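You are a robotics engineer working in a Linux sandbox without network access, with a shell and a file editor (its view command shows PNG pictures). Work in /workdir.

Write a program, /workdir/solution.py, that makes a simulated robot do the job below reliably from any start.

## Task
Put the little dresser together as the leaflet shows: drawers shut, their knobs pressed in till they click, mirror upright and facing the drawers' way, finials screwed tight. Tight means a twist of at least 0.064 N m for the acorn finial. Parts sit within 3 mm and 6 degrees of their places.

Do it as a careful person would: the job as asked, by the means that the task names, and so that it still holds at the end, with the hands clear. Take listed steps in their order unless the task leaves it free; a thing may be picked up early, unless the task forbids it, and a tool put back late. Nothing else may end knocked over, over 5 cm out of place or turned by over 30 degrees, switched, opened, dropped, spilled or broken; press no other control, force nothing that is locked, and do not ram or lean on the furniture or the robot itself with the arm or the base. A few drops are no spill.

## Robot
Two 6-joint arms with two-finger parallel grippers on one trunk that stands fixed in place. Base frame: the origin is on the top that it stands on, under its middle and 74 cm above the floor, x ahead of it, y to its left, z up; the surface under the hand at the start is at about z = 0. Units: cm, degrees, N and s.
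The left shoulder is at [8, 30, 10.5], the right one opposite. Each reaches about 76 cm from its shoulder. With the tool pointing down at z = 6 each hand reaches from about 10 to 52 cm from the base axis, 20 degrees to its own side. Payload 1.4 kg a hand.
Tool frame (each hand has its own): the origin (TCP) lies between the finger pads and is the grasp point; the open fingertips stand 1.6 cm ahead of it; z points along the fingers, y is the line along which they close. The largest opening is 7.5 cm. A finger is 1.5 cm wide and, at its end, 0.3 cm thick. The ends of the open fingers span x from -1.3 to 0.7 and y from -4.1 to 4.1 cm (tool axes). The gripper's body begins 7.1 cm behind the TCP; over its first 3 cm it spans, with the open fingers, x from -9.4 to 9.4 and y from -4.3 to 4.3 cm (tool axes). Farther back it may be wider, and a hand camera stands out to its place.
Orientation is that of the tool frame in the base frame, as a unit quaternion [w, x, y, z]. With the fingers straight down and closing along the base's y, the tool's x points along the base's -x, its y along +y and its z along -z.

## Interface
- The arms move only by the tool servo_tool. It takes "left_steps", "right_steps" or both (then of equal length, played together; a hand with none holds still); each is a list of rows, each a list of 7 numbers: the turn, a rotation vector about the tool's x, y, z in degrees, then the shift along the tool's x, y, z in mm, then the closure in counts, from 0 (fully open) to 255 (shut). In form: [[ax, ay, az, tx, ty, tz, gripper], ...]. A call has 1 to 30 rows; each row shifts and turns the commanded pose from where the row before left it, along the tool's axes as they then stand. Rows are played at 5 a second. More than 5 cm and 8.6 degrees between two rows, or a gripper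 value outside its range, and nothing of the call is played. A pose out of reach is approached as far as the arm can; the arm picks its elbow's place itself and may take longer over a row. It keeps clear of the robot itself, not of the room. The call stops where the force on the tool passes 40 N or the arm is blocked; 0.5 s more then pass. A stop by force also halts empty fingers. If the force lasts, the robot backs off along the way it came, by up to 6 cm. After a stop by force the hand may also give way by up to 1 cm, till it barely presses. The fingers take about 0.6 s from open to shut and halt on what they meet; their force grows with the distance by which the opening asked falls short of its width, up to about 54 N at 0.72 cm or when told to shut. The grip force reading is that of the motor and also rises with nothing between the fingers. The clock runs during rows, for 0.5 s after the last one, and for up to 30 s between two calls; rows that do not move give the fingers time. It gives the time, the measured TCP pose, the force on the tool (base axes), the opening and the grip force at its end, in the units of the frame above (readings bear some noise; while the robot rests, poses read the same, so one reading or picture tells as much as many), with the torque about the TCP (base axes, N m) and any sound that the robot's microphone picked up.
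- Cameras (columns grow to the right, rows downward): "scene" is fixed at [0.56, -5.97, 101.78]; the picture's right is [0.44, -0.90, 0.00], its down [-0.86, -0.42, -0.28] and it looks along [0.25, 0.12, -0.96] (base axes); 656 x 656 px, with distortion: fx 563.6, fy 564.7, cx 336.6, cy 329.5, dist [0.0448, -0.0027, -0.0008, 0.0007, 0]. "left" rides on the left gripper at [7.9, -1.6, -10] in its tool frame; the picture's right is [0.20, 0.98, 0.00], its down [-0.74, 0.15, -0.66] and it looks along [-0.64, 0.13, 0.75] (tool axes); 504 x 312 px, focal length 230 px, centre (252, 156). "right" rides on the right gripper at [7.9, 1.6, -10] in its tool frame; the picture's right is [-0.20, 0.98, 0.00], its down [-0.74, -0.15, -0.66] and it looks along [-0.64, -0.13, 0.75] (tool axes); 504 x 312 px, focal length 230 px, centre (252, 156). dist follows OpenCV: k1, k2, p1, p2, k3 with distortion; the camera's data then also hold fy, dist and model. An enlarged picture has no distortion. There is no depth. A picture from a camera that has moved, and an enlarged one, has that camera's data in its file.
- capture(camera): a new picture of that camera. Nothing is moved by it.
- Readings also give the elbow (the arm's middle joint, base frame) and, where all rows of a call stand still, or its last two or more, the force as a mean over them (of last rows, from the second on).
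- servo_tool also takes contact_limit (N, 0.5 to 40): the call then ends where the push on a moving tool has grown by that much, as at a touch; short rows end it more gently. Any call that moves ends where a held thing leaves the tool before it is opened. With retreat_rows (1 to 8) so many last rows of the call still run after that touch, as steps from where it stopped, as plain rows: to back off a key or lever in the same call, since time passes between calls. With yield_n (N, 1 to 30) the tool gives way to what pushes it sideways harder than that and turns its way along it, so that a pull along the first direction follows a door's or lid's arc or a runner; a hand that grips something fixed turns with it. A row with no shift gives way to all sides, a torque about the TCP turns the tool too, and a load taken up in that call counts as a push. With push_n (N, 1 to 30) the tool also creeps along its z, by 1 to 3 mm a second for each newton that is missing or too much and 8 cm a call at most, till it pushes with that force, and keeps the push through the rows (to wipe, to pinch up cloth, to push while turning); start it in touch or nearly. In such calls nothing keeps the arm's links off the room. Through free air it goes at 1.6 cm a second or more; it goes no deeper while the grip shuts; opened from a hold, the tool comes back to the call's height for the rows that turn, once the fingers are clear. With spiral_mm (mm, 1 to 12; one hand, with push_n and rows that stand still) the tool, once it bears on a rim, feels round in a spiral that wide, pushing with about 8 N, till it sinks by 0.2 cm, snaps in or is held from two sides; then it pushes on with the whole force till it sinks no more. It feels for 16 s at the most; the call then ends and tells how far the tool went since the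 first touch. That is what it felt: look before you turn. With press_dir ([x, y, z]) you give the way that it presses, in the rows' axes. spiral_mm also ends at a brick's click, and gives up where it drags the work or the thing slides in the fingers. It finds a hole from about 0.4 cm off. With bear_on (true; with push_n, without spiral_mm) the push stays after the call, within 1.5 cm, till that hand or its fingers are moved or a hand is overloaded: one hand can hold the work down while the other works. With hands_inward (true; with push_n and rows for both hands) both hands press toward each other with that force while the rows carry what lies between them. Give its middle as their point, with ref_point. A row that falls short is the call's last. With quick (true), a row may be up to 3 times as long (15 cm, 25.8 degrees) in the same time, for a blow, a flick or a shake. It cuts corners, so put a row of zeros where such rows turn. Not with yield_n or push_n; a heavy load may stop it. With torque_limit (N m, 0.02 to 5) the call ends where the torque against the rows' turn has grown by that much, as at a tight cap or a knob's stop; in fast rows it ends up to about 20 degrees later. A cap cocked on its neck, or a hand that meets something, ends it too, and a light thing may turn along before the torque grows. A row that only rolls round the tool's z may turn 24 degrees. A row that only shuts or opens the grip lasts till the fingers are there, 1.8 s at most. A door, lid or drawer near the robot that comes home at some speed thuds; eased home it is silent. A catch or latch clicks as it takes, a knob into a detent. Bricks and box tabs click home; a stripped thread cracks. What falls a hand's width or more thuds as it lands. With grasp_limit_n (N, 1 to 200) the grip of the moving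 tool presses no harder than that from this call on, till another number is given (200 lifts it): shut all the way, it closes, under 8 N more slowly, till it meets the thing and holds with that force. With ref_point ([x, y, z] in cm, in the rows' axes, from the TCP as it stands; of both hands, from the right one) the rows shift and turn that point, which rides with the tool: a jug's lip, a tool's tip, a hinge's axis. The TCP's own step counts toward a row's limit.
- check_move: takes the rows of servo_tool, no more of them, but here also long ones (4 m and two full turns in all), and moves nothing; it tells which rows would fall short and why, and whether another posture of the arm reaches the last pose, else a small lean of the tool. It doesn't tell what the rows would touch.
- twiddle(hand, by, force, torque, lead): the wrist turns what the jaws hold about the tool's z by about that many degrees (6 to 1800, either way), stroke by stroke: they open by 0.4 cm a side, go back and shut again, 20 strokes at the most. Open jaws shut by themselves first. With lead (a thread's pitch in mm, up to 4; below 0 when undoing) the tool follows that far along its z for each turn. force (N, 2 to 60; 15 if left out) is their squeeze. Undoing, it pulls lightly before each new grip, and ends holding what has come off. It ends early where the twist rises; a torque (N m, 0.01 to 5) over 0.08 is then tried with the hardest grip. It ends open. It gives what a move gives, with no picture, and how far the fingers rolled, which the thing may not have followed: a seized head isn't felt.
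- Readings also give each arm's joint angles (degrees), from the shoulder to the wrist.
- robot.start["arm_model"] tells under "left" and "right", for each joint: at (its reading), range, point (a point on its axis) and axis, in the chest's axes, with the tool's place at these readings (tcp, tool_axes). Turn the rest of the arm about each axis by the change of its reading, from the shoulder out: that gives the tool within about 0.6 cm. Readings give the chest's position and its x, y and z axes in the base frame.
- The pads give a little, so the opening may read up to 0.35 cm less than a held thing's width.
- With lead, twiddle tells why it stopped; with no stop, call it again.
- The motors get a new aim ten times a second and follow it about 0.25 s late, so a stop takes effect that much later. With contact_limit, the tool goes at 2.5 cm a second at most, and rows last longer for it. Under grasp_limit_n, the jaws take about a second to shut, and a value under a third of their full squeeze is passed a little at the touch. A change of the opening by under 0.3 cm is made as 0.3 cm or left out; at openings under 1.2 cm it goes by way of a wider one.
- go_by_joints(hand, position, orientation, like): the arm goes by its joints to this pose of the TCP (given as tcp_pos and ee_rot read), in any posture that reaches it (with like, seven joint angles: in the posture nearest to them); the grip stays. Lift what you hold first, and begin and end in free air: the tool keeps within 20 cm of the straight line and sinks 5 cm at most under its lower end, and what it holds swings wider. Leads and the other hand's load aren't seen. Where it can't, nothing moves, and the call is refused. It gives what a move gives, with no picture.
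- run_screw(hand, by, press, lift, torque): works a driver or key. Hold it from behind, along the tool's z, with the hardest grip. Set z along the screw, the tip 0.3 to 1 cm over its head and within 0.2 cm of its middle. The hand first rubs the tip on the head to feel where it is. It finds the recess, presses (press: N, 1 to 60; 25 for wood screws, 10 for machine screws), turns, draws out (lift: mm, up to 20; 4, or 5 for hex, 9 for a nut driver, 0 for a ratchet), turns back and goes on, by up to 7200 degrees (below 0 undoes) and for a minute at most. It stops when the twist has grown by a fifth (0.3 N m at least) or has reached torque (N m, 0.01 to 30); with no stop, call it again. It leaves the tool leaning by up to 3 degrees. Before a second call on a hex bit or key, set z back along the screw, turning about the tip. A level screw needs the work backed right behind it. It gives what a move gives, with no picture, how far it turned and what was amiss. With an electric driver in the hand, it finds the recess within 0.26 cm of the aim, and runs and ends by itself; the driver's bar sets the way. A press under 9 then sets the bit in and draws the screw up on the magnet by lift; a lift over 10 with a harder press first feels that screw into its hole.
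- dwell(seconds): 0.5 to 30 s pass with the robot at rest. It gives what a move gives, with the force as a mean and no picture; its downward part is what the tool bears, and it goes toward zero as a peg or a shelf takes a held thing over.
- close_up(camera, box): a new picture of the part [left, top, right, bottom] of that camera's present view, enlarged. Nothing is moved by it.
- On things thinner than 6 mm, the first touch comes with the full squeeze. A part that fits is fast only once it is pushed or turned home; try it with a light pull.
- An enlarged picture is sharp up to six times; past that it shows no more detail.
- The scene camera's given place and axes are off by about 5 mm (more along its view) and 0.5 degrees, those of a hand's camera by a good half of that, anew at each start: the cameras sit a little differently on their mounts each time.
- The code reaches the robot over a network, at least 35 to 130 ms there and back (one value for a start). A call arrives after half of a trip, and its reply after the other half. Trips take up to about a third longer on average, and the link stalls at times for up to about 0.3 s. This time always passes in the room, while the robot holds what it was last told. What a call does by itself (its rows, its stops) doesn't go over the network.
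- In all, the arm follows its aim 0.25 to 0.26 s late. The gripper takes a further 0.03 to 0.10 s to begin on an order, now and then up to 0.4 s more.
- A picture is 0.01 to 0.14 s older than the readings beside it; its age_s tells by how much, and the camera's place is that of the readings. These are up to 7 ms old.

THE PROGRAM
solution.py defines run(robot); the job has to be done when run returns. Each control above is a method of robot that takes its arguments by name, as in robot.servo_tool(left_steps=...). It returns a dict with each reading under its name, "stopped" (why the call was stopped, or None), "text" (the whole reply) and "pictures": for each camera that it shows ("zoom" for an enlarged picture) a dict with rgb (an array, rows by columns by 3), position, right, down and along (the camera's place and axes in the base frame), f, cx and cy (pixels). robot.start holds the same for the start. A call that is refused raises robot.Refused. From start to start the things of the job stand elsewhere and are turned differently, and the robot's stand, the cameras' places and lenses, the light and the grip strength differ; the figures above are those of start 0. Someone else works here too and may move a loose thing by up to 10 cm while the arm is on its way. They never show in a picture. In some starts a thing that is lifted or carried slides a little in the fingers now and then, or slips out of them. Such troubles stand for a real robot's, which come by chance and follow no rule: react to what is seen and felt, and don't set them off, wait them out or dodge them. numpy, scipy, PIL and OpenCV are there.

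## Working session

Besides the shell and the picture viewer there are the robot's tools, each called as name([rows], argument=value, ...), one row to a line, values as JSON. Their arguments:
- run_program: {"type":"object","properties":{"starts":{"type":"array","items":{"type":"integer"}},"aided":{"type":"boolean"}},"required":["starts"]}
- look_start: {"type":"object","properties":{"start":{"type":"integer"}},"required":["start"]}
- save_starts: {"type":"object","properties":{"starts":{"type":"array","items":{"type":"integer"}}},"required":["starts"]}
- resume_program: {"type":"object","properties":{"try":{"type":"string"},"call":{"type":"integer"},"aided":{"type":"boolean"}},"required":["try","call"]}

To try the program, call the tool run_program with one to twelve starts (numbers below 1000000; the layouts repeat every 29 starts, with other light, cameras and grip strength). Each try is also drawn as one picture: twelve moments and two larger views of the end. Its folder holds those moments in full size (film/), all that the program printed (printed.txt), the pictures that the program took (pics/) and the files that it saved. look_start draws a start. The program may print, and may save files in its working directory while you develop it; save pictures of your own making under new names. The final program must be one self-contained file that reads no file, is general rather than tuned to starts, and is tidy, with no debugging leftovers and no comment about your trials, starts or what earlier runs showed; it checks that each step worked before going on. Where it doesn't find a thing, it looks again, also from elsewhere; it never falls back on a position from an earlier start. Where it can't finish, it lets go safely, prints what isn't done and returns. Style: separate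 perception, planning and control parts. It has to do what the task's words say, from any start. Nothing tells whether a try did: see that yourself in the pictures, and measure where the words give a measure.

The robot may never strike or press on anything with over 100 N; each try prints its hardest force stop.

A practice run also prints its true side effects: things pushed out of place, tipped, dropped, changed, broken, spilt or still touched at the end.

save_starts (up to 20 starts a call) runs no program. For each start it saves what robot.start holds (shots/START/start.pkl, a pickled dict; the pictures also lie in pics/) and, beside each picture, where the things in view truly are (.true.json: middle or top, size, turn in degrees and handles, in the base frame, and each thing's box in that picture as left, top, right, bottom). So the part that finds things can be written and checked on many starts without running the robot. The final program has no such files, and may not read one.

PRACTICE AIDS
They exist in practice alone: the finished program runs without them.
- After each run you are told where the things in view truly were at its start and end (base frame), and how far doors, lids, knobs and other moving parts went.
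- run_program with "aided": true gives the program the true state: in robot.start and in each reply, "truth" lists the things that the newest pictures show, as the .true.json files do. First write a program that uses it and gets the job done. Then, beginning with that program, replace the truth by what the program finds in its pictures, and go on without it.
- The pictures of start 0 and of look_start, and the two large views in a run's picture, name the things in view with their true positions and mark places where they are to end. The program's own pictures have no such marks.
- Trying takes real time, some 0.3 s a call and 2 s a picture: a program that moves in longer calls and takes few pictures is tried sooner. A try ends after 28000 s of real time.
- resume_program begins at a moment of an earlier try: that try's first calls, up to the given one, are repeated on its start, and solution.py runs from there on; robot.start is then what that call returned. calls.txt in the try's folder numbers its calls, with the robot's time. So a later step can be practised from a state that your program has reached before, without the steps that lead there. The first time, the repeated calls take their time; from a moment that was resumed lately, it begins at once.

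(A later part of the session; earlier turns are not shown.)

```bash
cd /workdir; cat dev/harness.py; cat dev/lg.sh; cat src/25_kit.py
```

```text
# ---------------------------------------------------------------- development harness
import json, sys, pickle, io, base64, time, traceback, zlib
np.set_printoptions(precision=2, suppress=True, linewidth=200)
KINDS = {k.name: k for k in (BOARD, CHEST, DRAWER, KNOB, RAIL, POST, MIRROR, FINIAL)}
DEV = dict(calls=0, pics=0, t=0.0, n=0, log=open('log.txt', 'w') if 'OFFLINE' not in globals() else None, cpu=time.process_time())
CLASSES = {c.__name__: c for c in list(globals().values()) if isinstance(c, type) and c.__module__ == Job.__module__}

def log(*a, show=False):
    s = '[%d %.0fs] ' % (DEV['calls'], DEV['t']) + ' '.join(str(x) for x in a)
    if DEV['log']: DEV['log'].write(s + '\n'); DEV['log'].flush()
    if show or DEV.get('verbose'): print(s)

def dumps(obj, job):
    ids = {id(job.link.robot): ('robot',), id(job.bench.start): ('start',)}
    for n, k in KINDS.items(): ids[id(k)] = ('kind', n); ids[id(k.shape)] = ('shape', n)
    for n, c in CLASSES.items(): ids[id(c)] = ('class', n)
    for h in job.link.hands: ids[id(h.node.shape)] = ('fingers', h.gap)
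    class P(pickle.Pickler):
        def persistent_id(self, o): return ids.get(id(o))
    f = io.BytesIO(); P(f).dump(obj); return f.getvalue()

def loads(data, robot, start):
    class U(pickle.Unpickler):
        def persistent_load(self, p):
            return {'robot': lambda: robot, 'start': lambda: start, 'kind': lambda: KINDS[p[1]], 'shape': lambda: KINDS[p[1]].shape,
                    'class': lambda: CLASSES[p[1]], 'fingers': lambda: finger_shape(p[1])}[p[0]]()
    return U(io.BytesIO(data)).load()

View.__getstate__ = lambda self: {k: v for k, v in self.__dict__.items() if k not in ('rgb', 'looks')}
View.__copy__ = lambda self: (lambda v: (v.__dict__.update(self.__dict__), v)[1])(View.__new__(View))
def around(cls, name):
    def deco(f):
        old = getattr(cls, name); setattr(cls, name, lambda self, *a, **k: f(old, self, *a, **k))
    return deco

@around(View, '__init__')
def _(old, self, picture, *a, **k):
    old(self, picture, *a, **k); self.meta = {k: v for k, v in picture.items() if k != 'rgb'}

@around(Link, 'call')
def _(old, self, name, **k):
    r = old(self, name, **k); DEV['calls'] += 1; DEV['t'] = r.get('t', DEV['t'])
    if name in ('capture', 'close_up'):
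        DEV['pics'] += 1; key = k['camera'] if name == 'capture' else 'zoom'
        r['pictures'][key]['file'] = '%03d_%s' % (DEV['calls'], key)
        cv2.imwrite('p%s.png' % r['pictures'][key]['file'], np.ascontiguousarray(r['pictures'][key]['rgb'][..., ::-1]), [cv2.IMWRITE_PNG_COMPRESSION, 1])
    else:
        DEV['reply'] = r
        extra = [l for l in str(r.get('text', '')).split('\n') if not l.startswith(('left_', 'right_', 't:', 'chest '))]
        extra = [l for l in extra if l.strip() and 'joints allow a turn' not in l and 'stops so far' not in l]
        if extra or r.get('stopped'): log('REPLY', extra, r.get('stopped'), [a for a in r if not a.startswith(('left', 'right', 'chest')) and a not in ('t', 'text', 'stopped', 'pictures')])
    if r.get('truth'):
        if DEV['log']:
            with open('truth.txt', 'a') as f: f.write(json.dumps([DEV['calls'], DEV['t'], [[t['name'], t['centre'], t.get('yaw'), t.get('tilt')] for t in r['truth']]]) + '\n')
        DEV['truth'] = r['truth']; now = [(t['centre'], t['tilt']) for t in r['truth'] if 'arched' in t['name']]
        if now and now != DEV.get('mirror') and now[0][0][2] > 18.3 and now[0][0][2] < 19: log('TRUE mirror', now)
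        DEV['mirror'] = now or DEV.get('mirror')
    return r

@around(Bench, 'measure')
def _(old, self, views, subjects=(), *a):
    job = DEV['job']
    if DEV['log'] and DEV.get('dump', True):
        DEV['n'] += 1; open('m%04d.pkl' % DEV['calls'], 'wb').write(dumps((job, views, list(subjects)), job))
    before = [n.pose for n in list(subjects) + [h.node for h in self.link.hands]]; t = time.process_time()
    r = old(self, views, subjects, *a); fit = self.last_fit
    log('  measure', len(views), ' '.join('%s ev %.2f/%d mv %.2f/%.1f' % (p.name, *fit.evidence(p), *distance(b, p.pose)) + ('' if p in r else ' ABSENT') for p, b in zip(subjects, before)),
        'hands', ' '.join('%.2f/%.1f' % distance(b, h.pose) for b, h in zip(before[-2:], self.link.hands)), 'cpu %.1f' % (time.process_time() - t))
    return r

@around(Hand, 'aims')
def _(old, self, postures):
    slack = self.kinematics.slack(np.atleast_2d(postures))
    if slack.min() < 2.5: log('  near limit', self.side, np.atleast_2d(postures)[slack.argmin()].round(1))
    return old(self, postures)

@around(Hand, 'aim_anew')
def _(old, self, command):
    b = self.push
    try: old(self, command)
    finally: log('  AIM ANEW', self.side, b, '->', self.push)

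@around(Hand, 'glide')
def _(old, self, *tools, **k):
    q = self.posture; old(self, *tools, **k); goal = self.kinematics.solve(tools[-1])
    log('  glide', self.side, 'want', goal - q, 'left', goal - self.posture, 'err', tools[-1][:3, 3] - self.pose[:3, 3])

@around(Hand, 'press')
def _(old, self, tool, force, point, *a, **k):
    local = apply(inverse(self.pose), point); old(self, tool, force, point, *a, **k)
    log('  press', self.side, force.round(1), a, 'moved', apply(self.pose, local) - point, 'turned', np.degrees(rotvec(self.pose @ inverse(tool))).round(1))

@around(Hand, 'set_gap')
def _(old, self, gap, force=None):
    old(self, gap, force); log('  gap', self.side, gap, force, '->', self.gap, DEV['reply'].get(self.side + '_grasp_force'))

@around(Worker, 'travel')
def _(old, self, hand, goal, *a, **k):
    t = time.process_time(); old(self, hand, goal, *a, **k)
    log(' travel', hand.side, 'to', hand.pose[:3, 3], 'q', goal.round(0), 'left', goal - hand.posture, 'cpu %.1f' % (time.process_time() - t))

@around(Worker, 'take')
def _(old, self, part, choice, *a, **k):
    tool = choice.start @ choice.grip.tool
    log('take', part.name, choice.hand.side, 'z', tool[:3, 2], 'x', tool[:3, 0], 'depth', apply(inverse(choice.grip.tool), choice.grip.point)[2].round(2), 'score %.2f' % choice.score)
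    return old(self, part, choice, *a, **k)

@around(Worker, 'check')
def _(old, self, seat, *a, **k):
    try: return old(self, seat, *a, **k)
    finally: log(' check', seat.part.name, 'in %.2f tip %.2f' % (seat.depth - seat.short(), seat.depth - seat.short(seat.tip)), 'aside', seat.base.pose[:3, :3].T @ seat.aside(), 'turn', np.degrees(difference(seat.pose(), seat.part.pose)[3:]).round(1))

def run(robot):
    if globals().get('RESUME'):
        job, first, DEV['t'], start = loads(zlib.decompress(base64.b64decode(RESUME)), robot, None)
        job.bench.start = {k: dict(v, rgb=np.zeros(v['shape'], np.uint8)) for k, v in start.items()}
        DEV['calls'] = RESUME_CALL
    else:
        job, first = Job(robot), 0
    DEV['job'] = job
    job.__dict__.setdefault('dropped', []); job.__dict__.setdefault('shutting', {}); job.__dict__.setdefault('seat', None); job.__dict__.setdefault('clicked', [])
    if globals().get('FIRST'): first = [n.replace(' ', '') for n, _ in job.steps()].index(FIRST)
    start = {k: dict({a: b for a, b in v.items() if a != 'rgb'}, shape=v['rgb'].shape) for k, v in job.bench.start.items()}
    for k, v in job.bench.start.items(): v['file'] = '000_' + k
    wall = time.time()
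    for index, (name, step) in list(enumerate(job.steps()))[first:]:
        if DEV['log']: open('state_%s_%d.pkl' % (name.replace(' ', ''), DEV['calls']), 'wb').write(dumps((job, index, DEV['t'], start), job))
        log('==', name)
        try: job.attempt(name, step) if hasattr(job, 'attempt') else step()
        except Exception as e:
            log('FAILED', name, repr(e), show=True); log(traceback.format_exc(), show=not isinstance(e, Trouble)); break
        if name.replace(' ', '') == globals().get('LAST'):
            if DEV['log']: open('state_end_%d.pkl' % DEV['calls'], 'wb').write(dumps((job, index + 1, DEV['t'], start), job))
            break
    log('end pics', DEV['pics'], 'cpu %.0f' % (time.process_time() - DEV['cpu']), 'wall %.0f' % (time.time() - wall), show=True)

@around(Bench, 'orient')
def _(old, self, part, views):
    b = part.pose; r = old(self, part, views); log(' orient', part.name, '%.2f' % r, part.middle, part.pose[:3, 2], 'was', b[:3, 2]); return r

@around(Bench, 'find')
def _(old, self, part, views, *a, **k):
    t = time.process_time(); r = old(self, part, views, *a, **k); log(' find', part.name, r, '%.2f' % self.last_score, part.middle, 'cpu %.1f' % (time.process_time() - t)); return r

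def print(*a, _print=print, **k):
    s = ' '.join(str(x) for x in a)
    if sys.exc_info()[1] is not None and not s.startswith('['):
        tb = traceback.extract_tb(sys.exc_info()[2])
        log('TROUBLE', s, '<', ' '.join(f.name for f in tb if f.name not in ('_', '<lambda>', 'attempt')))
        if not isinstance(sys.exc_info()[1], Trouble): log(traceback.format_exc())
        s = '[%d] %s' % (DEV['calls'], s[:110])
    _print(s, **k)

@around(Bench, 'missing')
def _(old, self, parts):
    shares, ev = [], Fit.evidence
    def spy(fit, node=None):
        r = ev(fit, node)
        if len(fit.free) == 1 and fit.free[0] in parts and node is None: shares.append('%s %.2f/%d' % (fit.free[0].name[:3], *r))
        return r
    Fit.evidence = spy; t = time.process_time()
    try: r = old(self, parts)
    finally: Fit.evidence = ev
    log(' review', ' '.join(shares), 'MISSING' if r else '', [p.name for p in r], 'cpu %.1f' % (time.process_time() - t)); return r

@around(Worker, 'stroke')
def _(old, self, hand, finial, swing, squeeze):
    r = old(self, hand, finial, swing, squeeze); log(' stroke', len(swing), squeeze, r and round(r, 3), 'short %.2f' % (finial.local[2, 3] - 14.45)); return r

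@around(Job, 'mirror_lean')
def _(old, self):
    r = old(self); log(' lean %.1f' % r, [(t['centre'], t['tilt']) for t in DEV.get('truth') or [] if 'arched' in t['name']]); return r
#!/bin/bash
# lg.sh RUN FROMCALL TOCALL [grep -v pattern]
awk -v a=$2 -v b=$3 '/^\[/{n=substr($1,2)+0; if(n>=a&&n<=b)print}' /workdir/runs/$1/log.txt | grep -v "${4:-zzzz}" | sed 's/  */ /g; s/\[ /[/g; s/ \]/]/g' | cut -c1-${5:-190}


class Kind:
    """One sort of part.

    Holds are (point, closing axis, width, cost) in its frame; a turned part can be spun about its z to suit them.
    Rough holds are good only for moving it. Attitudes are the poses in which it may lie, with its middle over the origin of a level top."""

    def __init__(self, name, shape, colour, holds=(), attitudes=(), turned=False, boxes=None, rough=(),
                 depths=(0.3, 0.7, 1.0, 1.25)):
        self.name, self.shape, self.colour, self.turned = name, shape, colour, turned
        self.boxes = shape.boxes if boxes is None else np.array(boxes, float)
        lattice = np.vstack([np.stack(np.meshgrid(*(np.linspace(a, b, int((b - a) / 1.5) + 2) for a, b in zip(*corners))),
                                      -1).reshape(-1, 3) for corners in self.boxes])
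        if turned:
            lattice = shape.corners
        lattice = lattice[np.unique(np.round(lattice / 0.5), axis=0, return_index=True)[1]]
        self.beads = np.c_[lattice, np.zeros(len(lattice))]
        self.attitudes = [self._lying(attitude) for attitude in attitudes]
        self.head = np.array(holds[0][0], float) if turned else shape.middle
        self.grips, self.rough_grips = ([Grip(np.array(point, float), sign * unit(axis), angle, depth, width, cost)
                                         for point, axis, width, cost in some for sign in (1, -1)[:2 - (turned and not axis[2])]
                                         for angle in range(0, 360, step) for depth in depths]
                                        for some, step in ((holds, 5), (rough, 10)))

    def headings(self, step):
        """Its attitudes, turned about the vertical in steps of some degrees."""
        return [turn(EZ, yaw) @ attitude for attitude in self.attitudes
                for yaw in ([0] if self.turned and abs(attitude[2, 2]) > 0.99 else range(0, 360, step))]

    def _lying(self, attitude):
        middle = apply(attitude, self.shape.middle)
        return shift(-middle[0], -middle[1], -apply(attitude, np.vstack([self.beads[:, :3], self.shape.corners]))[:, 2].min()) @ attitude


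class Grip:
    """A pose of the tool in a part's frame. The hold's point lies between the pads, by depth ahead of the TCP."""

    def __init__(self, point, axis, angle, depth, width, cost):
        self.point, self.axis, self.width, self.cost = point, axis, width, cost + 0.5 * depth
        ahead = unit(axis * axis[2] - EZ + 1e-6 * EX * axis[2])
        self.tool = pose(point, np.c_[np.cross(axis, ahead), axis, ahead]) @ turn(EY, angle) @ shift(0.3 - 0.3 * depth, 0, -depth)


UPRIGHT = np.eye(4)
BOARD = Kind('board', board_shape(), CORK)
CHEST = Kind('chest', chest_shape(), TEAL, [((x, 2.07, 8.35), axis, 2.96, 0) for x in (-8.8, 8.8) for axis in (EX, EY)],
             [UPRIGHT], boxes=[*chest_shape().boxes, ((-10.5, -5.0, 0), (10.5, 5.0, 1.22))])
DRAWER = Kind('drawer', drawer_shape(), FELT, [((0, -0.25, 0.7), EY, 1.5, 0)], [turn(EX, -1.6)])
KNOB = Kind('knob', knob_shape(), BRASS, [((0, 0, -1.5), EY, 2.0, 0)], [turn(EX, 90)], turned=True, depths=(1.42,))
RAIL = Kind('rail', rail_shape(), CREAM, [((0, 0, 2.6), EY, 0.8, 0)], [UPRIGHT, turn(EX, 90)])
POST = Kind('post', post_shape(), TEAL, [((0, 0, 11.6), EY, 1.58, 0), ((0, 0, 13.6), EY, 1.58, 0.1), ((0, 0, 13.7), EX, 1.58, 0.3)],
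            [turn(EX, 90), turn(EX, -90), turn(EY, -90)])
MIRROR = Kind('mirror', mirror_shape(), CREAM, [((x, 0, 13.6 - 0.05 * x * x), EY, 1.18, 0.15 * abs(x)) for x in (0, -1.5, 1.5, -2.5, 2.5, -3.5, 3.5)],
              [turn(EX, 90), turn(EX, -90)], boxes=mirror_boxes())
FINIAL = Kind('finial', finial_shape(), CREAM, [((0, 0, 2.0), EY, 2.4, 0)], [turn(EX, 90), turn(EX, 122), UPRIGHT], turned=True,
              rough=[((0, 0, 2.0), (0, 0.84, 0.54), 2.55, 1.0), ((0, 0, 1.7), EZ, 3.4, 1.5)])

BOARD_TOP, CHEST_TOP, MIRROR_PINS = 0.6, 7.4, (0, -0.04, 7.78)

# How the kit is laid out in the holders of its board, with the play that each holder leaves (cm, degrees).
KIT = [(DRAWER, shift(-20.5, y, 2.82) @ turn(EX, -1.6) @ shift(y=-4.3), (0.3, 0.3, 0.02), (0.2, 0.1, 1.5)) for y in (-7.1, 6.4)]
KIT += [(KNOB, shift(-31.5, y, 2.39) @ turn(EX, -90), (0.1, 0.02, 0.2), (1.0, 3.0, 0)) for y in (1.0, -7.0)]
KIT += [(RAIL, shift(23.5, -2.5, BOARD_TOP), (0.2, 0.08, 0.02), (3.0, 0.1, 0.7))]
KIT += [(POST, flat(x, -9.5, BOARD_TOP, yaw), (0.1, 0.1, 0.03), (4.0, 4.0, 3.0)) for x, yaw in ((17.5, 0), (24.5, 180))]
KIT += [(MIRROR, shift(23.5, 5.5, BOARD_TOP), (0.2, 0.08, 0.02), (2.0, 0.1, 0.7))]


class Seat:
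    """Where a part belongs on another one.

    It goes in along an axis, first touches at the point mouth (both in its own frame) and then has depth to go.
    Once in by catch, it has surely found the opening. In place, it has some play (cm, degrees) about that point.
    It is offered with a lean (a rotation vector in degrees) and shifted by an offset. Where the half sizes of its end
    are given as corner, the lean makes a corner lead, which is set inside the opening by that offset."""

    def __init__(self, part, base, local, axis, mouth, depth, catch, play, lean=(0, 0, 0), offset=(0, 0, 0), corner=(0, 0, 0)):
        self.part, self.base, self.local, self.depth, self.catch, self.play = part, base, local, depth, catch, play
        self.axis, self.mouth, self.lean, self.offset, self.corner = (np.array(v, float) for v in (axis, mouth, lean, offset, corner))
        self.cornered, self.until = self.corner.any(), 0.0

    @property
    def inward(self):
        """Signs that lead from the leading corner to the middle of the part's end."""
        return np.sign(np.cross(self.lean, self.axis)) if self.cornered else np.ones(3)

    @property
    def tip(self):
        return self.mouth - self.inward * self.corner

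    def pose(self, short=0.0, offset=0.0, lean=0.0):
        """The part's pose when it still has so far to go, with shares of its offset and its lean."""
        leaning = self.lean * lean
        return (self.base.pose @ self.local @ pose(offset * self.inward * self.offset - short * self.axis)
                @ turn_about(self.tip, leaning, norm(leaning)))

    def tool(self, *stage):
        """The pose of the tool that holds the part at such a stage."""
        return self.pose(*stage) @ inverse(self.part.local)

    @property
    def way_in(self):
        return self.pose()[:3, :3] @ self.axis

    @property
    def entry(self):
        return apply(self.pose(self.depth), self.mouth)

    def landmarks(self, room=0.0):
        """Points round the part's leading end, just before it enters."""
        corners = self.part.shape.corners
        leading = corners[np.abs((corners - self.mouth) @ self.axis) < 0.3]
        leading = np.array(list(itertools.product(*zip(leading.min(0) - room, leading.max(0) + room))))
        return apply(self.pose(self.depth + 0.5), leading)

    def short(self, point=None):
        """How far the part, or a point of it, still has to go."""
        point = self.mouth if point is None else point
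        return float((apply(self.pose(), point) - apply(self.part.pose, point)) @ self.way_in)

    @property
    def caught(self):
        """Whether the part is so far in that it has surely found its opening."""
        return self.short() < self.depth - self.catch and norm(self.aside()) < 0.5

    def aside(self):
        """How far the part's leading end lies beside its line, as a vector."""
        return apply(self.part.pose, self.mouth) - apply(self.pose(self.short()), self.mouth)
```

```bash
cd /workdir; cat src/35_bench.py
```

```text
class Part(Node):
    """A thing on the bench. It is unknown, lies loose, or rides with its holder, a hand or the dresser."""

    def __init__(self, kind):
        super().__init__(kind.name, shape=kind.shape)
        self.kind, self.known, self.play, self.pivot = kind, False, None, np.eye(4)

    @property
    def middle(self):
        return apply(self.pose, self.shape.middle)

    @property
    def corners(self):
        return apply(self.pose, self.shape.corners)

    def surroundings(self, room):
        """The corners of a box round it, with some room to spare."""
        corners = self.corners
        return np.array(list(itertools.product(*zip(corners.min(0) - room, corners.max(0) + room))))

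    def angle_to(self, frame):
        return angle_between(self.pose[:3, 2], frame[:3, 2]) if self.kind.turned else distance(self.pose, frame)[1]

    def lay(self, frame):
        """Notes that it lies loose at about this pose."""
        self.parent, self.local, self.known, self.play = None, frame.copy(), True, None
        self.loosen()

    def ride(self, parent, frame, play, pivot=np.eye(4)):
        """Notes that it sits in or on something, with some play (cm, degrees) about a frame given in its own."""
        self.parent, self.known, self.play, self.pivot = parent, True, play, pivot
        self.place(frame)
        self.loosen()

    def loosen(self, scale=1.0):
        """Allows for the ways in which it can lie otherwise than thought."""
        if self.play:
            self.doubt(*(scale * np.array(spread) for spread in self.play), self.pose @ self.pivot)
        elif self.kind.turned:
            along = unit(self.pose[:3, 2] * (1, 1, 0) + (1e-3, 0, 0))
            self.doubt((0.3 * scale, 0.3 * scale, 0.12), (0, 4 * scale, 5 * scale),
                       pose(self.middle, np.c_[along, np.cross(EZ, along), EZ]))
        else:
            self.doubt((0.25 * scale, 0.25 * scale, 0.01), (0.05, 0.05, 1.2 * scale), pose(self.middle))


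class Bench:
    """What is known of the board and the parts, and the looking that keeps it up to date."""

    def __init__(self, link):
        self.link, self.start = link, link.robot.start['pictures']
        self.overhead = Node('scene camera', camera_pose(self.start['scene']))
        self.board, self.chest = Part(BOARD), Part(CHEST)
        self.kit = [Part(kind) for kind, *_ in KIT]
        self.drawers, self.knobs, (self.rail,), self.posts, (self.mirror,) = (
            [part for part in self.kit if part.kind is kind] for kind in (DRAWER, KNOB, RAIL, POST, MIRROR))
        self.finials = [Part(FINIAL), Part(FINIAL)]
        self.parts = [self.board, self.chest] + self.kit + self.finials

    def known(self):
        return [part for part in self.parts if part.known]

    def loose(self):
        """The known parts that lie about or in their holders."""
        return [part for part in self.known()[1:] if part.parent in (None, self.board)]

    def scene(self):
        return self.known() + [hand.node for hand in self.link.hands]

    def support(self, points):
        """Height of the board or the table under points."""
        local = apply(inverse(self.board.pose), points)
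        return BOARD_TOP * ((np.abs(local[..., 0]) < 36) & (np.abs(local[..., 1]) < 15))

    def resting(self, part):
        """The pose in which a part comes to lie when it is let go where it is."""
        frame = part.pose
        if part.kind.turned:
            attitude = min(part.kind.attitudes, key=lambda other: abs(other[2, 2] - frame[2, 2]))
            yaw = np.degrees(np.arctan2(frame[0, 2], -frame[1, 2]))
        else:
            attitude = max(part.kind.attitudes, key=lambda other: other[2, :3] @ frame[2, :3])
            yaw = yaw_of(frame[:3, :3] @ attitude[:3, :3].T)
        return flat(*part.middle[:2], self.support(part.middle), yaw) @ attitude

    def holders(self, part):
        """The pose and the play in each holder that suits a part and has no other in it."""
        homes = [(self.board.pose @ home, play) for kind, home, *play in KIT if kind is part.kind]
        return [(frame, play) for frame, play in homes
                if all(distance(other.pose, frame)[0] > 2 for other in self.known() if other is not part)]

    def lodge(self, part):
        """Tells whether a loose part lies in a holder, and if so notes that."""
        for frame, play in self.holders(part):
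            if norm((apply(frame, part.shape.middle) - part.middle)[:2]) < 1.6 and part.angle_to(frame) < 20:
                part.ride(self.board, frame, play)
                return True
        return False

    def view(self, hand=None, box=None, picture=None):
        """A picture from a hand or, with none, from the scene camera."""
        picture = picture or self.link.picture(hand.side if hand else 'scene', box)
        screens = [other.spheres()[0] + (0, 0, 0, 0.4) for other in self.link.hands if other is not hand]
        return View(picture, hand.camera if hand else self.overhead, np.vstack(screens))

    def close_view(self, hand, points, least=130):
        """An enlarged picture round some points, or None if they are not in the camera's field."""
        wide = View(self.start[hand.side if hand else 'scene'], hand.camera if hand else self.overhead)
        pixels, depths = wide.project(np.asarray(points))
        pixels = pixels[(depths > 3) & wide.inside(pixels, -30)]
        if not len(pixels):
            return None
        size = wide.size * np.clip(max((np.ptp(pixels, axis=0) + 30) / wide.size), least / wide.size[0], 1)
        corner = np.clip((pixels.min(0) + pixels.max(0) - size) / 2, 0, wide.size - size)
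        return self.view(hand, np.r_[corner, corner + size])

    def all_views(self):
        """Pictures from both hands, and enlarged ones of both halves of the board from the scene camera."""
        halves = [apply(self.board.pose, list(itertools.product(xs, (-22, 18), (0, 10)))) for xs in ((-42, 2), (-2, 42))]
        return [self.view(hand) for hand in self.link.hands] + [self.close_view(None, points) for points in halves]

    def measure(self, views, subjects=(), least=0.33):
        """Fits the cameras' carriers and the subjects to some views.

        Returns the subjects that were recognised, by at least some share of their outline."""
        hands = [hand for hand in self.link.hands if any(view.camera is hand.camera for view in views)]
        carriers = [hand.node for hand in hands] + [self.overhead] * any(view.camera is self.overhead for view in views)
        parts = list(subjects) + [part for part in (self.board, self.chest) if part.known and part not in subjects]
        widened = False
        while True:
            pairs = [(view, part) for view in views for part in parts if self._may_show(view, part)]
            fit = Fit(carriers + [part for part in subjects if part in parts], self.scene())
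            for carrier in carriers:
                fit.hunt([(view, part) for view, part in pairs if carrier in view.camera.chain()
                          and carrier not in part.chain()], [carrier])
            for part in fit.free[len(carriers):]:
                fit.hunt([(view, shown) for view, shown in pairs if part in shown.chain()], [part])
            fit.refine(pairs)
            evidence = {part: fit.evidence(part) for part in parts}
            absent = [part for part, (share, count) in evidence.items() if count and share < (least if part in subjects else 0.33)]
            if not absent:
                break
            fit.undo()
            if widened:
                parts = [part for part in parts if part not in absent]
            else:
                widened = True
                for hand in hands:
                    hand.distrust()
        for hand in hands:
            hand.learn(fit.cov_of(hand.node))
        self.last_fit = fit
        return [part for part in subjects if part in parts and evidence[part][1] >= 20]

    def missing(self, parts):
        """Those of some parts that new pictures from all cameras should show where they were, but do not."""
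        views, missed = self.all_views(), []
        self.measure(views)
        for part in parts:
            part.loosen(1.5)
            fit, pairs = Fit([part], self.scene()), [(view, part) for view in views if self._may_show(view, part)]
            fit.hunt(pairs)
            fit.refine(pairs)
            share, count = fit.evidence()
            fit.undo()
            if count >= 15 and share < 0.42:
                missed.append(part)
        return missed

    @staticmethod
    def _may_show(view, part):
        pixel, depth = view.project(part.middle)
        return depth > -part.shape.radius and (depth < 2 * part.shape.radius
                                               or view.inside(pixel, -1.5 * part.shape.radius * view.focal[0] / depth))

    def calibrate(self, hand, view):
        """Finds how a hand's camera sits on its mount, from the edges of the fingers."""
        size, view.size = view.size, np.minimum(view.size, (view.size[0], 225))
        fit = Fit([hand.camera], [hand.node])
        fit.hunt([(view, hand.node)])
        fit.refine([(view, hand.node)])
        view.size = size
        if fit.evidence()[0] < 0.35:
            fit.undo()

    def find_board(self):
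        """Finds the board with the kit in its holders, and the hands' true places beside it, in the first pictures."""
        solids = list(BOARD.shape.solids)
        for kind, home, *_ in KIT:
            solids += [Solid(*np.split(apply(home, solid.corners), 2), solid.material) for solid in kind.shape.solids]
        views = [self.view(hand, picture=self.start[hand.side]) for hand in self.link.hands]
        overhead = self.view(picture=self.start['scene'])
        for hand, view in zip(self.link.hands, views):
            self.calibrate(hand, view)
        maps = [ColourMap(view, [hand.node for hand in self.link.hands]) for view in [overhead] + views]
        spots = np.stack(np.meshgrid(np.arange(24, 41, 0.8), np.arange(-8, 13, 0.8), 0), -1).reshape(-1, 3)
        guesses = likely_poses(maps, Shape(solids), CORK, [turn(EZ, yaw) for yaw in range(-104, -75, 2)], spots, 45, 1)
        if not guesses:
            raise Trouble('the board was not found')
        self.board.lay(guesses[0][1])
        for part, (_, home, cm, degrees) in zip(self.kit, KIT):
            part.ride(self.board, self.board.pose @ home, (cm, degrees))
        for finial in self.finials:
            finial.place(self.board.pose @ shift(25, -8, BOARD_TOP))
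        self.board.loosen(3)
        self.overhead.doubt(0.3, 0.3)
        fit = Fit([self.board, self.overhead], self.scene())
        pairs = [(overhead, part) for part in self.known()]
        fit.hunt(pairs, [self.board])
        fit.refine(pairs)
        self.overhead.doubt(0.1, 0.1)
        for view in views:
            self.measure([view], [part for part in self.kit if part.shape.radius > 4])
        return [overhead] + views

    def find(self, part, views, centre, radius, shunned=()):
        """Searches some views for a part that lies loose within a radius of a point, but not at some shunned points."""
        kind, part.known, was = part.kind, False, (part.parent, part.local)
        maps = [ColourMap(view, self.scene()) for view in views]
        step = float(np.clip(kind.shape.radius / 8, 0.35, 1.0))
        spots = np.stack(np.meshgrid(*[np.arange(-radius, radius, step)] * 2, 0), -1).reshape(-1, 3)
        spots = spots[np.linalg.norm(spots, axis=1) < radius] + (centre[0], centre[1], 0)
        for point in [*shunned, *(other.middle for other in self.known() if other.kind is kind)]:
            spots = spots[np.linalg.norm((spots - point)[:, :2], axis=1) > 2.0]
        spots[:, 2] = self.support(spots)
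        height = apply(kind.attitudes[0], kind.shape.middle)[2] * EZ
        votes = [m.vote(spots + height, kind.colour) for m in maps]
        if kind is not MIRROR:
            spots = spots[np.max([chance * usable for chance, usable in votes], 0) > 0.4]
        attitudes, best = kind.headings(30 if kind.turned else 10), (0.58 if kind.turned else 0.42, None)
        for colours, frame in likely_poses(maps, kind.shape, kind.colour, attitudes, spots, 9 if kind.turned else 16):
            part.lay(frame)
            part.loosen(2.5)
            fit, pairs = Fit([part], self.scene()), [(view, part) for view in views]
            fit.hunt(pairs)
            fit.refine(pairs)
            share, count = fit.evidence()
            if count >= 10 and share + 0.15 * min(colours - 0.4, 0.4) > best[0]:
                best = share + 0.15 * min(colours - 0.4, 0.4), part.pose
        if best[1] is None:
            part.known, (part.parent, part.local) = False, was
        else:
            part.lay(best[1])
        self.last_score = best[0]
        return part.known

    def orient(self, part, views):
        """Tries a loose turned part in every attitude about its head, and keeps the one that explains the most edges.

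        Returns the share of its outline that was found."""
        eye, head = views[-1].camera.pose[:3, 3], apply(part.pose, part.kind.head)
        pairs, ground, results = [(view, part) for view in views], self.support(head), []

        def tried(frame, doubt):
            part.lay(frame)
            part.loosen(doubt)
            fit = Fit([part], self.scene())
            fit.refine(pairs, (5.0, 2.0))
            share, count = fit.evidence()
            return (share - 0.35) * count, share, part.pose

        for attitude in part.kind.headings(24):
            frame = shift(z=ground) @ attitude
            local = apply(frame, part.kind.head)
            spot = eye + (head - eye) * (local[2] - eye[2]) / min(head[2] - eye[2], -1)
            results.append(tried(shift(*(spot - local)[:2]) @ frame, 1.5))
        _, share, frame = max(results, key=lambda result: result[0])
        part.lay(frame)
        return share
```

```bash
cd /workdir; for s in 0 3 5 7 8 9 10 12 14 16 17 19; do echo "--- $s"; grep -E "TROUBLE|FAILED|^\[[0-9]+ [0-9]+s\] end" runs/046_start$s/log.txt | cut -c1-170; done
```

```text
--- 0
[875 1542s] TROUBLE finial 2: a move was cut short: the arm would meet the robot's body < put_finial fetch pick_up take settle glide follow play
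[896 1568s] TROUBLE finial 2: a move was cut short: the arm would meet the robot's body < put_finial fetch pick_up take settle glide follow play
[917 1595s] TROUBLE finial 2: a move was cut short: the arm would meet the robot's body < put_finial fetch pick_up take settle glide follow play
[938 1621s] TROUBLE finial 2: a move was cut short: the arm would meet the robot's body < put_finial fetch pick_up take settle glide follow play
[959 1647s] TROUBLE finial 2: a move was cut short: the arm would meet the robot's body < put_finial fetch pick_up take settle glide follow play
[959 1647s] FAILED finial 2 Trouble('finial 2 failed')
[959 1647s] end pics 374 cpu 110 wall 3591
--- 3
[182 276s] TROUBLE knob 1: the knob would not lift < put_knob fetch pick_up lift
[1046 1862s] end pics 352 cpu 108 wall 4133
--- 5
[264 405s] TROUBLE knob 2: the knob would not lift < put_knob fetch pick_up lift
[294 444s] TROUBLE knob 2: the knob would not lift < put_knob fetch pick_up lift
[324 490s] TROUBLE knob 2: the knob would not lift < put_knob fetch pick_up lift
[349 521s] TROUBLE knob 2: the knob would not lift < put_knob fetch pick_up lift
[375 561s] TROUBLE knob 2: the post has been moved < put_knob fetch pick_up take
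[375 561s] FAILED knob 2 Trouble('knob 2 failed')
[375 561s] end pics 168 cpu 63 wall 1131
--- 7
[234 366s] TROUBLE drawer 2: a move was cut short: the arm would meet the other arm < put_drawer glide follow play
[270 417s] TROUBLE drawer 2: a move was cut short: the arm would meet the other arm < put_drawer glide follow play
[325 504s] TROUBLE drawer 2: a move was cut short: the arm would meet the other arm < put_drawer glide follow play
[729 1122s] TROUBLE mirror: the mirror or its seat is not where it was < put_mirror check
[751 1145s] TROUBLE mirror: a pose is out of reach < put_mirror pass_between glide line
[777 1192s] TROUBLE mirror: the mirror cannot be brought into reach < put_mirror fetch pick_up nudge
[787 1204s] TROUBLE mirror: the mirror cannot be brought into reach < put_mirror fetch pick_up nudge
[796 1210s] TROUBLE mirror: the mirror cannot be brought into reach < put_mirror fetch pick_up nudge
[796 1210s] FAILED mirror Trouble('mirror failed')
[796 1210s] end pics 330 cpu 107 wall 2653
--- 8
[208 396s] TROUBLE knob 1: the left arm found no free way < put_knob fetch travel
[419 685s] TROUBLE post 1: something holds the right arm back < put_tenon fetch travel follow
[898 1574s] TROUBLE finial 2: the finial is not where it was < put_finial fetch pick_up take
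[923 1610s] TROUBLE finial 2: the finial is not where it was < put_finial fetch pick_up take
[942 1631s] TROUBLE finial 2: the finial is not where it was < put_finial fetch pick_up take
[962 1652s] TROUBLE finial 2: the finial is not where it was < put_finial fetch pick_up take
[982 1674s] TROUBLE finial 2: the finial is not where it was < put_finial fetch pick_up take
[982 1674s] FAILED finial 2 Trouble('finial 2 failed')
[982 1674s] end pics 391 cpu 131 wall 3575
--- 9
[252 423s] TROUBLE knob 2: a move was cut short: the arm would meet the robot's body < put_knob fetch pick_up take settle glide follow play
[268 434s] TROUBLE knob 2: a move was cut short: the arm would meet the robot's body < put_knob fetch pick_up take glide follow play
[277 442s] TROUBLE knob 2: the left arm found no free way < put_knob fetch pick_up take travel
[286 450s] TROUBLE knob 2: the left arm found no free way < put_knob fetch pick_up take travel
[295 457s] TROUBLE knob 2: the left arm found no free way < put_knob fetch pick_up take travel
[295 457s] FAILED knob 2 Trouble('knob 2 failed')
[295 457s] end pics 130 cpu 47 wall 951
--- 10
[748 1307s] TROUBLE finial 2: something holds the left arm back < put_finial fetch pick_up locate inspect watch travel follow
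[912 1550s] TROUBLE finial 2: the finial would not go in < put_finial enter
[1067 1793s] TROUBLE finial 2: the finial would not go in < put_finial enter
[1319 2382s] end pics 470 cpu 157 wall 4948
--- 12
[440 694s] TROUBLE post 2: the post would not lift < put_tenon fetch pick_up lift
[468 760s] TROUBLE post 2: the right arm found no free way < recover review locate search inspect watch travel
[572 988s] TROUBLE post 2: the post was not found < put_tenon fetch pick_up take review locate search
[637 1149s] TROUBLE post 2: the post is not where it was < put_tenon fetch pick_up take
[668 1204s] TROUBLE post 2: the post has been moved < put_tenon fetch pick_up take
[668 1204s] FAILED post 2 Trouble('post 2 failed')
[668 1204s] end pics 313 cpu 165 wall 2174
--- 14
[65 171s] TROUBLE chest: the finial has been moved < set_chest clear move take
[718 1164s] TROUBLE finial 1: the finial is not on its stud < put_finial screw_down
[737 1192s] TROUBLE finial 1: the finial is not on its stud < put_finial screw_down
[756 1221s] TROUBLE finial 1: the finial is not on its stud < put_finial screw_down
[775 1249s] TROUBLE finial 1: the finial is not on its stud < put_finial screw_down
[794 1277s] TROUBLE finial 1: the finial is not on its stud < put_finial screw_down
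[794 1277s] FAILED finial 1 Trouble('finial 1 failed')
[794 1277s] end pics 350 cpu 140 wall 2507
--- 16
[652 1022s] TROUBLE finial 1: a move was stopped: stopped in row 7 (right hand): the held thing left the tool; the commanded pose is now the measured one < put_finial fet
[881 1554s] TROUBLE finial 2: the right arm found no free way < put_finial fetch pick_up take travel
[902 1574s] TROUBLE finial 2: a move was cut short: the arm would meet the robot's body < put_finial fetch pick_up take settle glide follow play
[910 1580s] TROUBLE finial 2: the right arm found no free way < put_finial fetch pick_up locate inspect watch travel
[930 1600s] TROUBLE finial 2: a move was cut short: the arm would meet the robot's body < put_finial fetch pick_up take settle glide follow play
[950 1620s] TROUBLE finial 2: a move was cut short: the arm would meet the robot's body < put_finial fetch pick_up take settle glide follow play
[950 1620s] FAILED finial 2 Trouble('finial 2 failed')
[950 1620s] end pics 391 cpu 156 wall 3408
--- 17
[46 109s] TROUBLE chest: a move was cut short: the arm would meet the robot's body < set_chest clear move set_down settle glide follow play
[152 272s] TROUBLE drawer 1: a move was cut short: the arm would meet the other arm < put_drawer leave let_go glide follow play
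[559 883s] TROUBLE mirror: the mirror would not lift < put_mirror fetch pick_up lift
[582 951s] TROUBLE mirror: something holds the right arm back < recover review locate search spot inspect watch travel follow
[590 956s] TROUBLE mirror: something holds the right arm back < recover review locate inspect watch travel follow
[598 961s] TROUBLE mirror: something holds the right arm back < recover review locate inspect watch travel follow
[606 966s] TROUBLE mirror: something holds the right arm back < recover review locate inspect watch travel follow
[606 966s] FAILED mirror Trouble('mirror failed')
[606 966s] end pics 252 cpu 152 wall 1927
--- 19
[71 141s] TROUBLE drawer 1: the drawer has been moved < put_drawer fetch pick_up take
[567 846s] TROUBLE post 2: the post would not lift < put_tenon fetch pick_up lift
[611 918s] TROUBLE post 2: the post would not lift < put_tenon fetch pick_up lift
[622 932s] TROUBLE post 2: something holds the left arm back < recover review locate inspect watch travel follow
[636 943s] TROUBLE post 2: the post cannot be brought into reach < put_tenon fetch pick_up nudge
[802 1226s] TROUBLE finial 1: a move was stopped: stopped in row 30 (right hand): the arm was blocked; the commanded pose is now the measured one < put_finial fetch pick_
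[810 1239s] TROUBLE finial 1: a move was stopped: stopped in row 30 (right hand): the arm was blocked (hand on something outside); the commanded pose is now the measured 
[813 1242s] TROUBLE finial 1: a move was stopped: stopped in row 3 (right hand): the force on the tool passed its limit at 40 N (the readings are from after the stop); th
[821 1254s] TROUBLE finial 1: a move was stopped: stopped in row 30 (right hand): the force on the tool passed its limit at 40 N (the readings are from after the stop); t
[827 1258s] TROUBLE finial 1: the right arm found no free way < put_finial fetch pick_up locate inspect watch travel
[827 1258s] FAILED finial 1 Trouble('finial 1 failed')
[827 1258s] end pics 360 cpu 155 wall 2656
```

```bash
cd /workdir; dev/lg.sh 046_start12 425 446 'review' 230; echo; dev/lg.sh 046_start17 548 564 'review' 230; echo; dev/lg.sh 046_start19 558 570 review 230
```

```text
[425 675s] gap left 2.98 None -> 3.01 0.1
[426 681s] travel left to [20.78 -17.32 13.55] q [-65. 10. 33. -117. -25. -7.] left [-0.04 0.35 0.13 -0.53 -0.49 0.77] cpu 0.1
[430 681s] measure 4 hands 0.00/0.0 0.13/0.3 cpu 0.2
[431 681s] measure 1 post ev 0.75/164 mv 0.01/1.7 hands 0.47/0.6 0.00/0.0 cpu 0.1
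[432 684s] glide left want [-1.75 3.61 -4.71 1.66 1.76 1.64] left [-0.19 0.12 0.03 0.73 0.02 0.1] err [-0.22 0.08 -0.39]
[433 684s] measure 1 post ev 0.67/320 mv 0.00/0.8 hands 0.13/0.2 0.00/0.0 cpu 0.1
[434 687s] glide left want [-1.84 6.83 -6.32 -0.49 0.87 0.67] left [-0.03 0.3 0.09 0.02 -0.28 0.02] err [-0.12 0.01 -0.34]
[435 688s] glide left want [-0.03 0.3 0.09 0.02 -0.28 0.02] left [-0.03 -0.01 0.1 -0.01 0.31 0.03] err [0.05 0.03 -0.07]
[436 689s] gap left 0 54 -> 1.52 51.3
[437 691s] glide left want [0. -1.52 -1.72 3.23 0. -0.] left [0.02 -1.45 -0.1 0.36 0.07 0.03] err [0. 0.09 1.27]
[439 693s] gap left 3.12 None -> 3.1 0.1
[440 694s] glide left want [1.11 -4.01 4. 0.16 -1.06 -0.38] left [0.28 -1.15 0.17 -0.2 0.17 0.09] err [0.26 0.13 0.95]
[440 694s] TROUBLE post 2: the post would not lift < put_tenon fetch pick_up lift
[446 697s] measure 4 hands 0.19/0.3 0.04/0.1 cpu 0.2

[548 868s] measure 4 hands 0.00/0.0 0.08/0.1 cpu 0.2
[549 868s] measure 1 mirror ev 0.80/66 mv 0.01/2.6 hands 0.11/0.2 0.00/0.0 cpu 0.1
[550 870s] glide left want [-1.59 -1.67 7.2 -6.13 3.98 -1.29] left [-0.1 -1.34 0.38 0.22 0.68 -1.18] err [-0.03 0.28 0.94]
[551 870s] measure 1 mirror ev 0.52/320 mv 0.02/0.6 hands 0.31/0.6 0.00/0.0 cpu 0.1
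[552 873s] glide left want [-2.11 4.66 2.85 -9.39 2.63 1.25] left [0.12 1.13 0.26 -0.15 -0.13 -0.26] err [0.14 0. -1.3]
[553 874s] glide left want [0.12 1.13 0.26 -0.15 -0.13 -0.26] left [-0.2 0.27 -0.9 0.63 0.17 0.34] err [-0.12 -0.16 0.18]
[554 876s] glide left want [-0.2 0.27 -0.9 0.63 0.17 0.34] left [0.21 0.28 -0.35 0.49 -0.43 0.04] err [0.06 0.09 -0.15]
[555 877s] gap left 0 45 -> 1.19 41.9
[556 879s] glide left want [0. 0.28 -3.88 3.61 -0. 0.] left [0.02 -0.71 -0.96 0.36 -0.03 0.09] err [0.05 -0.06 1.32]
[558 881s] gap left 2.79 None -> 2.77 0.0
[559 883s] glide left want [2.44 -6.1 -5.06 11.97 -1.96 -1.66] left [-0.28 -1.28 0.46 0. 0.55 -0.36] err [-0.26 0.16 0.89]
[559 883s] TROUBLE mirror: the mirror would not lift < put_mirror fetch pick_up lift

[558 835s] measure 4 hands 0.00/0.0 0.16/0.4 cpu 0.2
[559 835s] measure 1 post ev 0.68/151 mv 0.01/1.8 hands 0.54/0.6 0.00/0.0 cpu 0.1
[560 838s] glide left want [-1.55 4.09 -5.96 3.19 1.55 0.59] left [-0.27 -0.01 -0.4 0.99 -0.2 0.19] err [-0.33 -0.04 -0.04]
[561 838s] measure 1 post ev 0.68/320 mv 0.00/0.8 hands 0.18/0.2 0.00/0.0 cpu 0.1
[562 840s] glide left want [-2.04 6.35 -7. 0.09 1.74 1.4] left [0.04 0.03 0.06 -0.33 0.02 0.16] err [0.05 -0.03 0.05]
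[563 841s] gap left 0 54 -> 1.52 53.0
[564 842s] glide left want [0. -1.35 -1.72 3.08 0. -0.] left [0.01 -1.23 -0.04 0.22 0. -0.06] err [-0.01 0.08 1.14]
[566 844s] gap left 3.12 None -> 3.12 0.1
[567 846s] glide left want [0.99 -4.01 4.39 -0.26 -0.94 -0.34] left [0.06 -1.02 0.67 -0.24 0.18 0.1] err [0.01 0.25 0.53]
[567 846s] TROUBLE post 2: the post would not lift < put_tenon fetch pick_up lift
```

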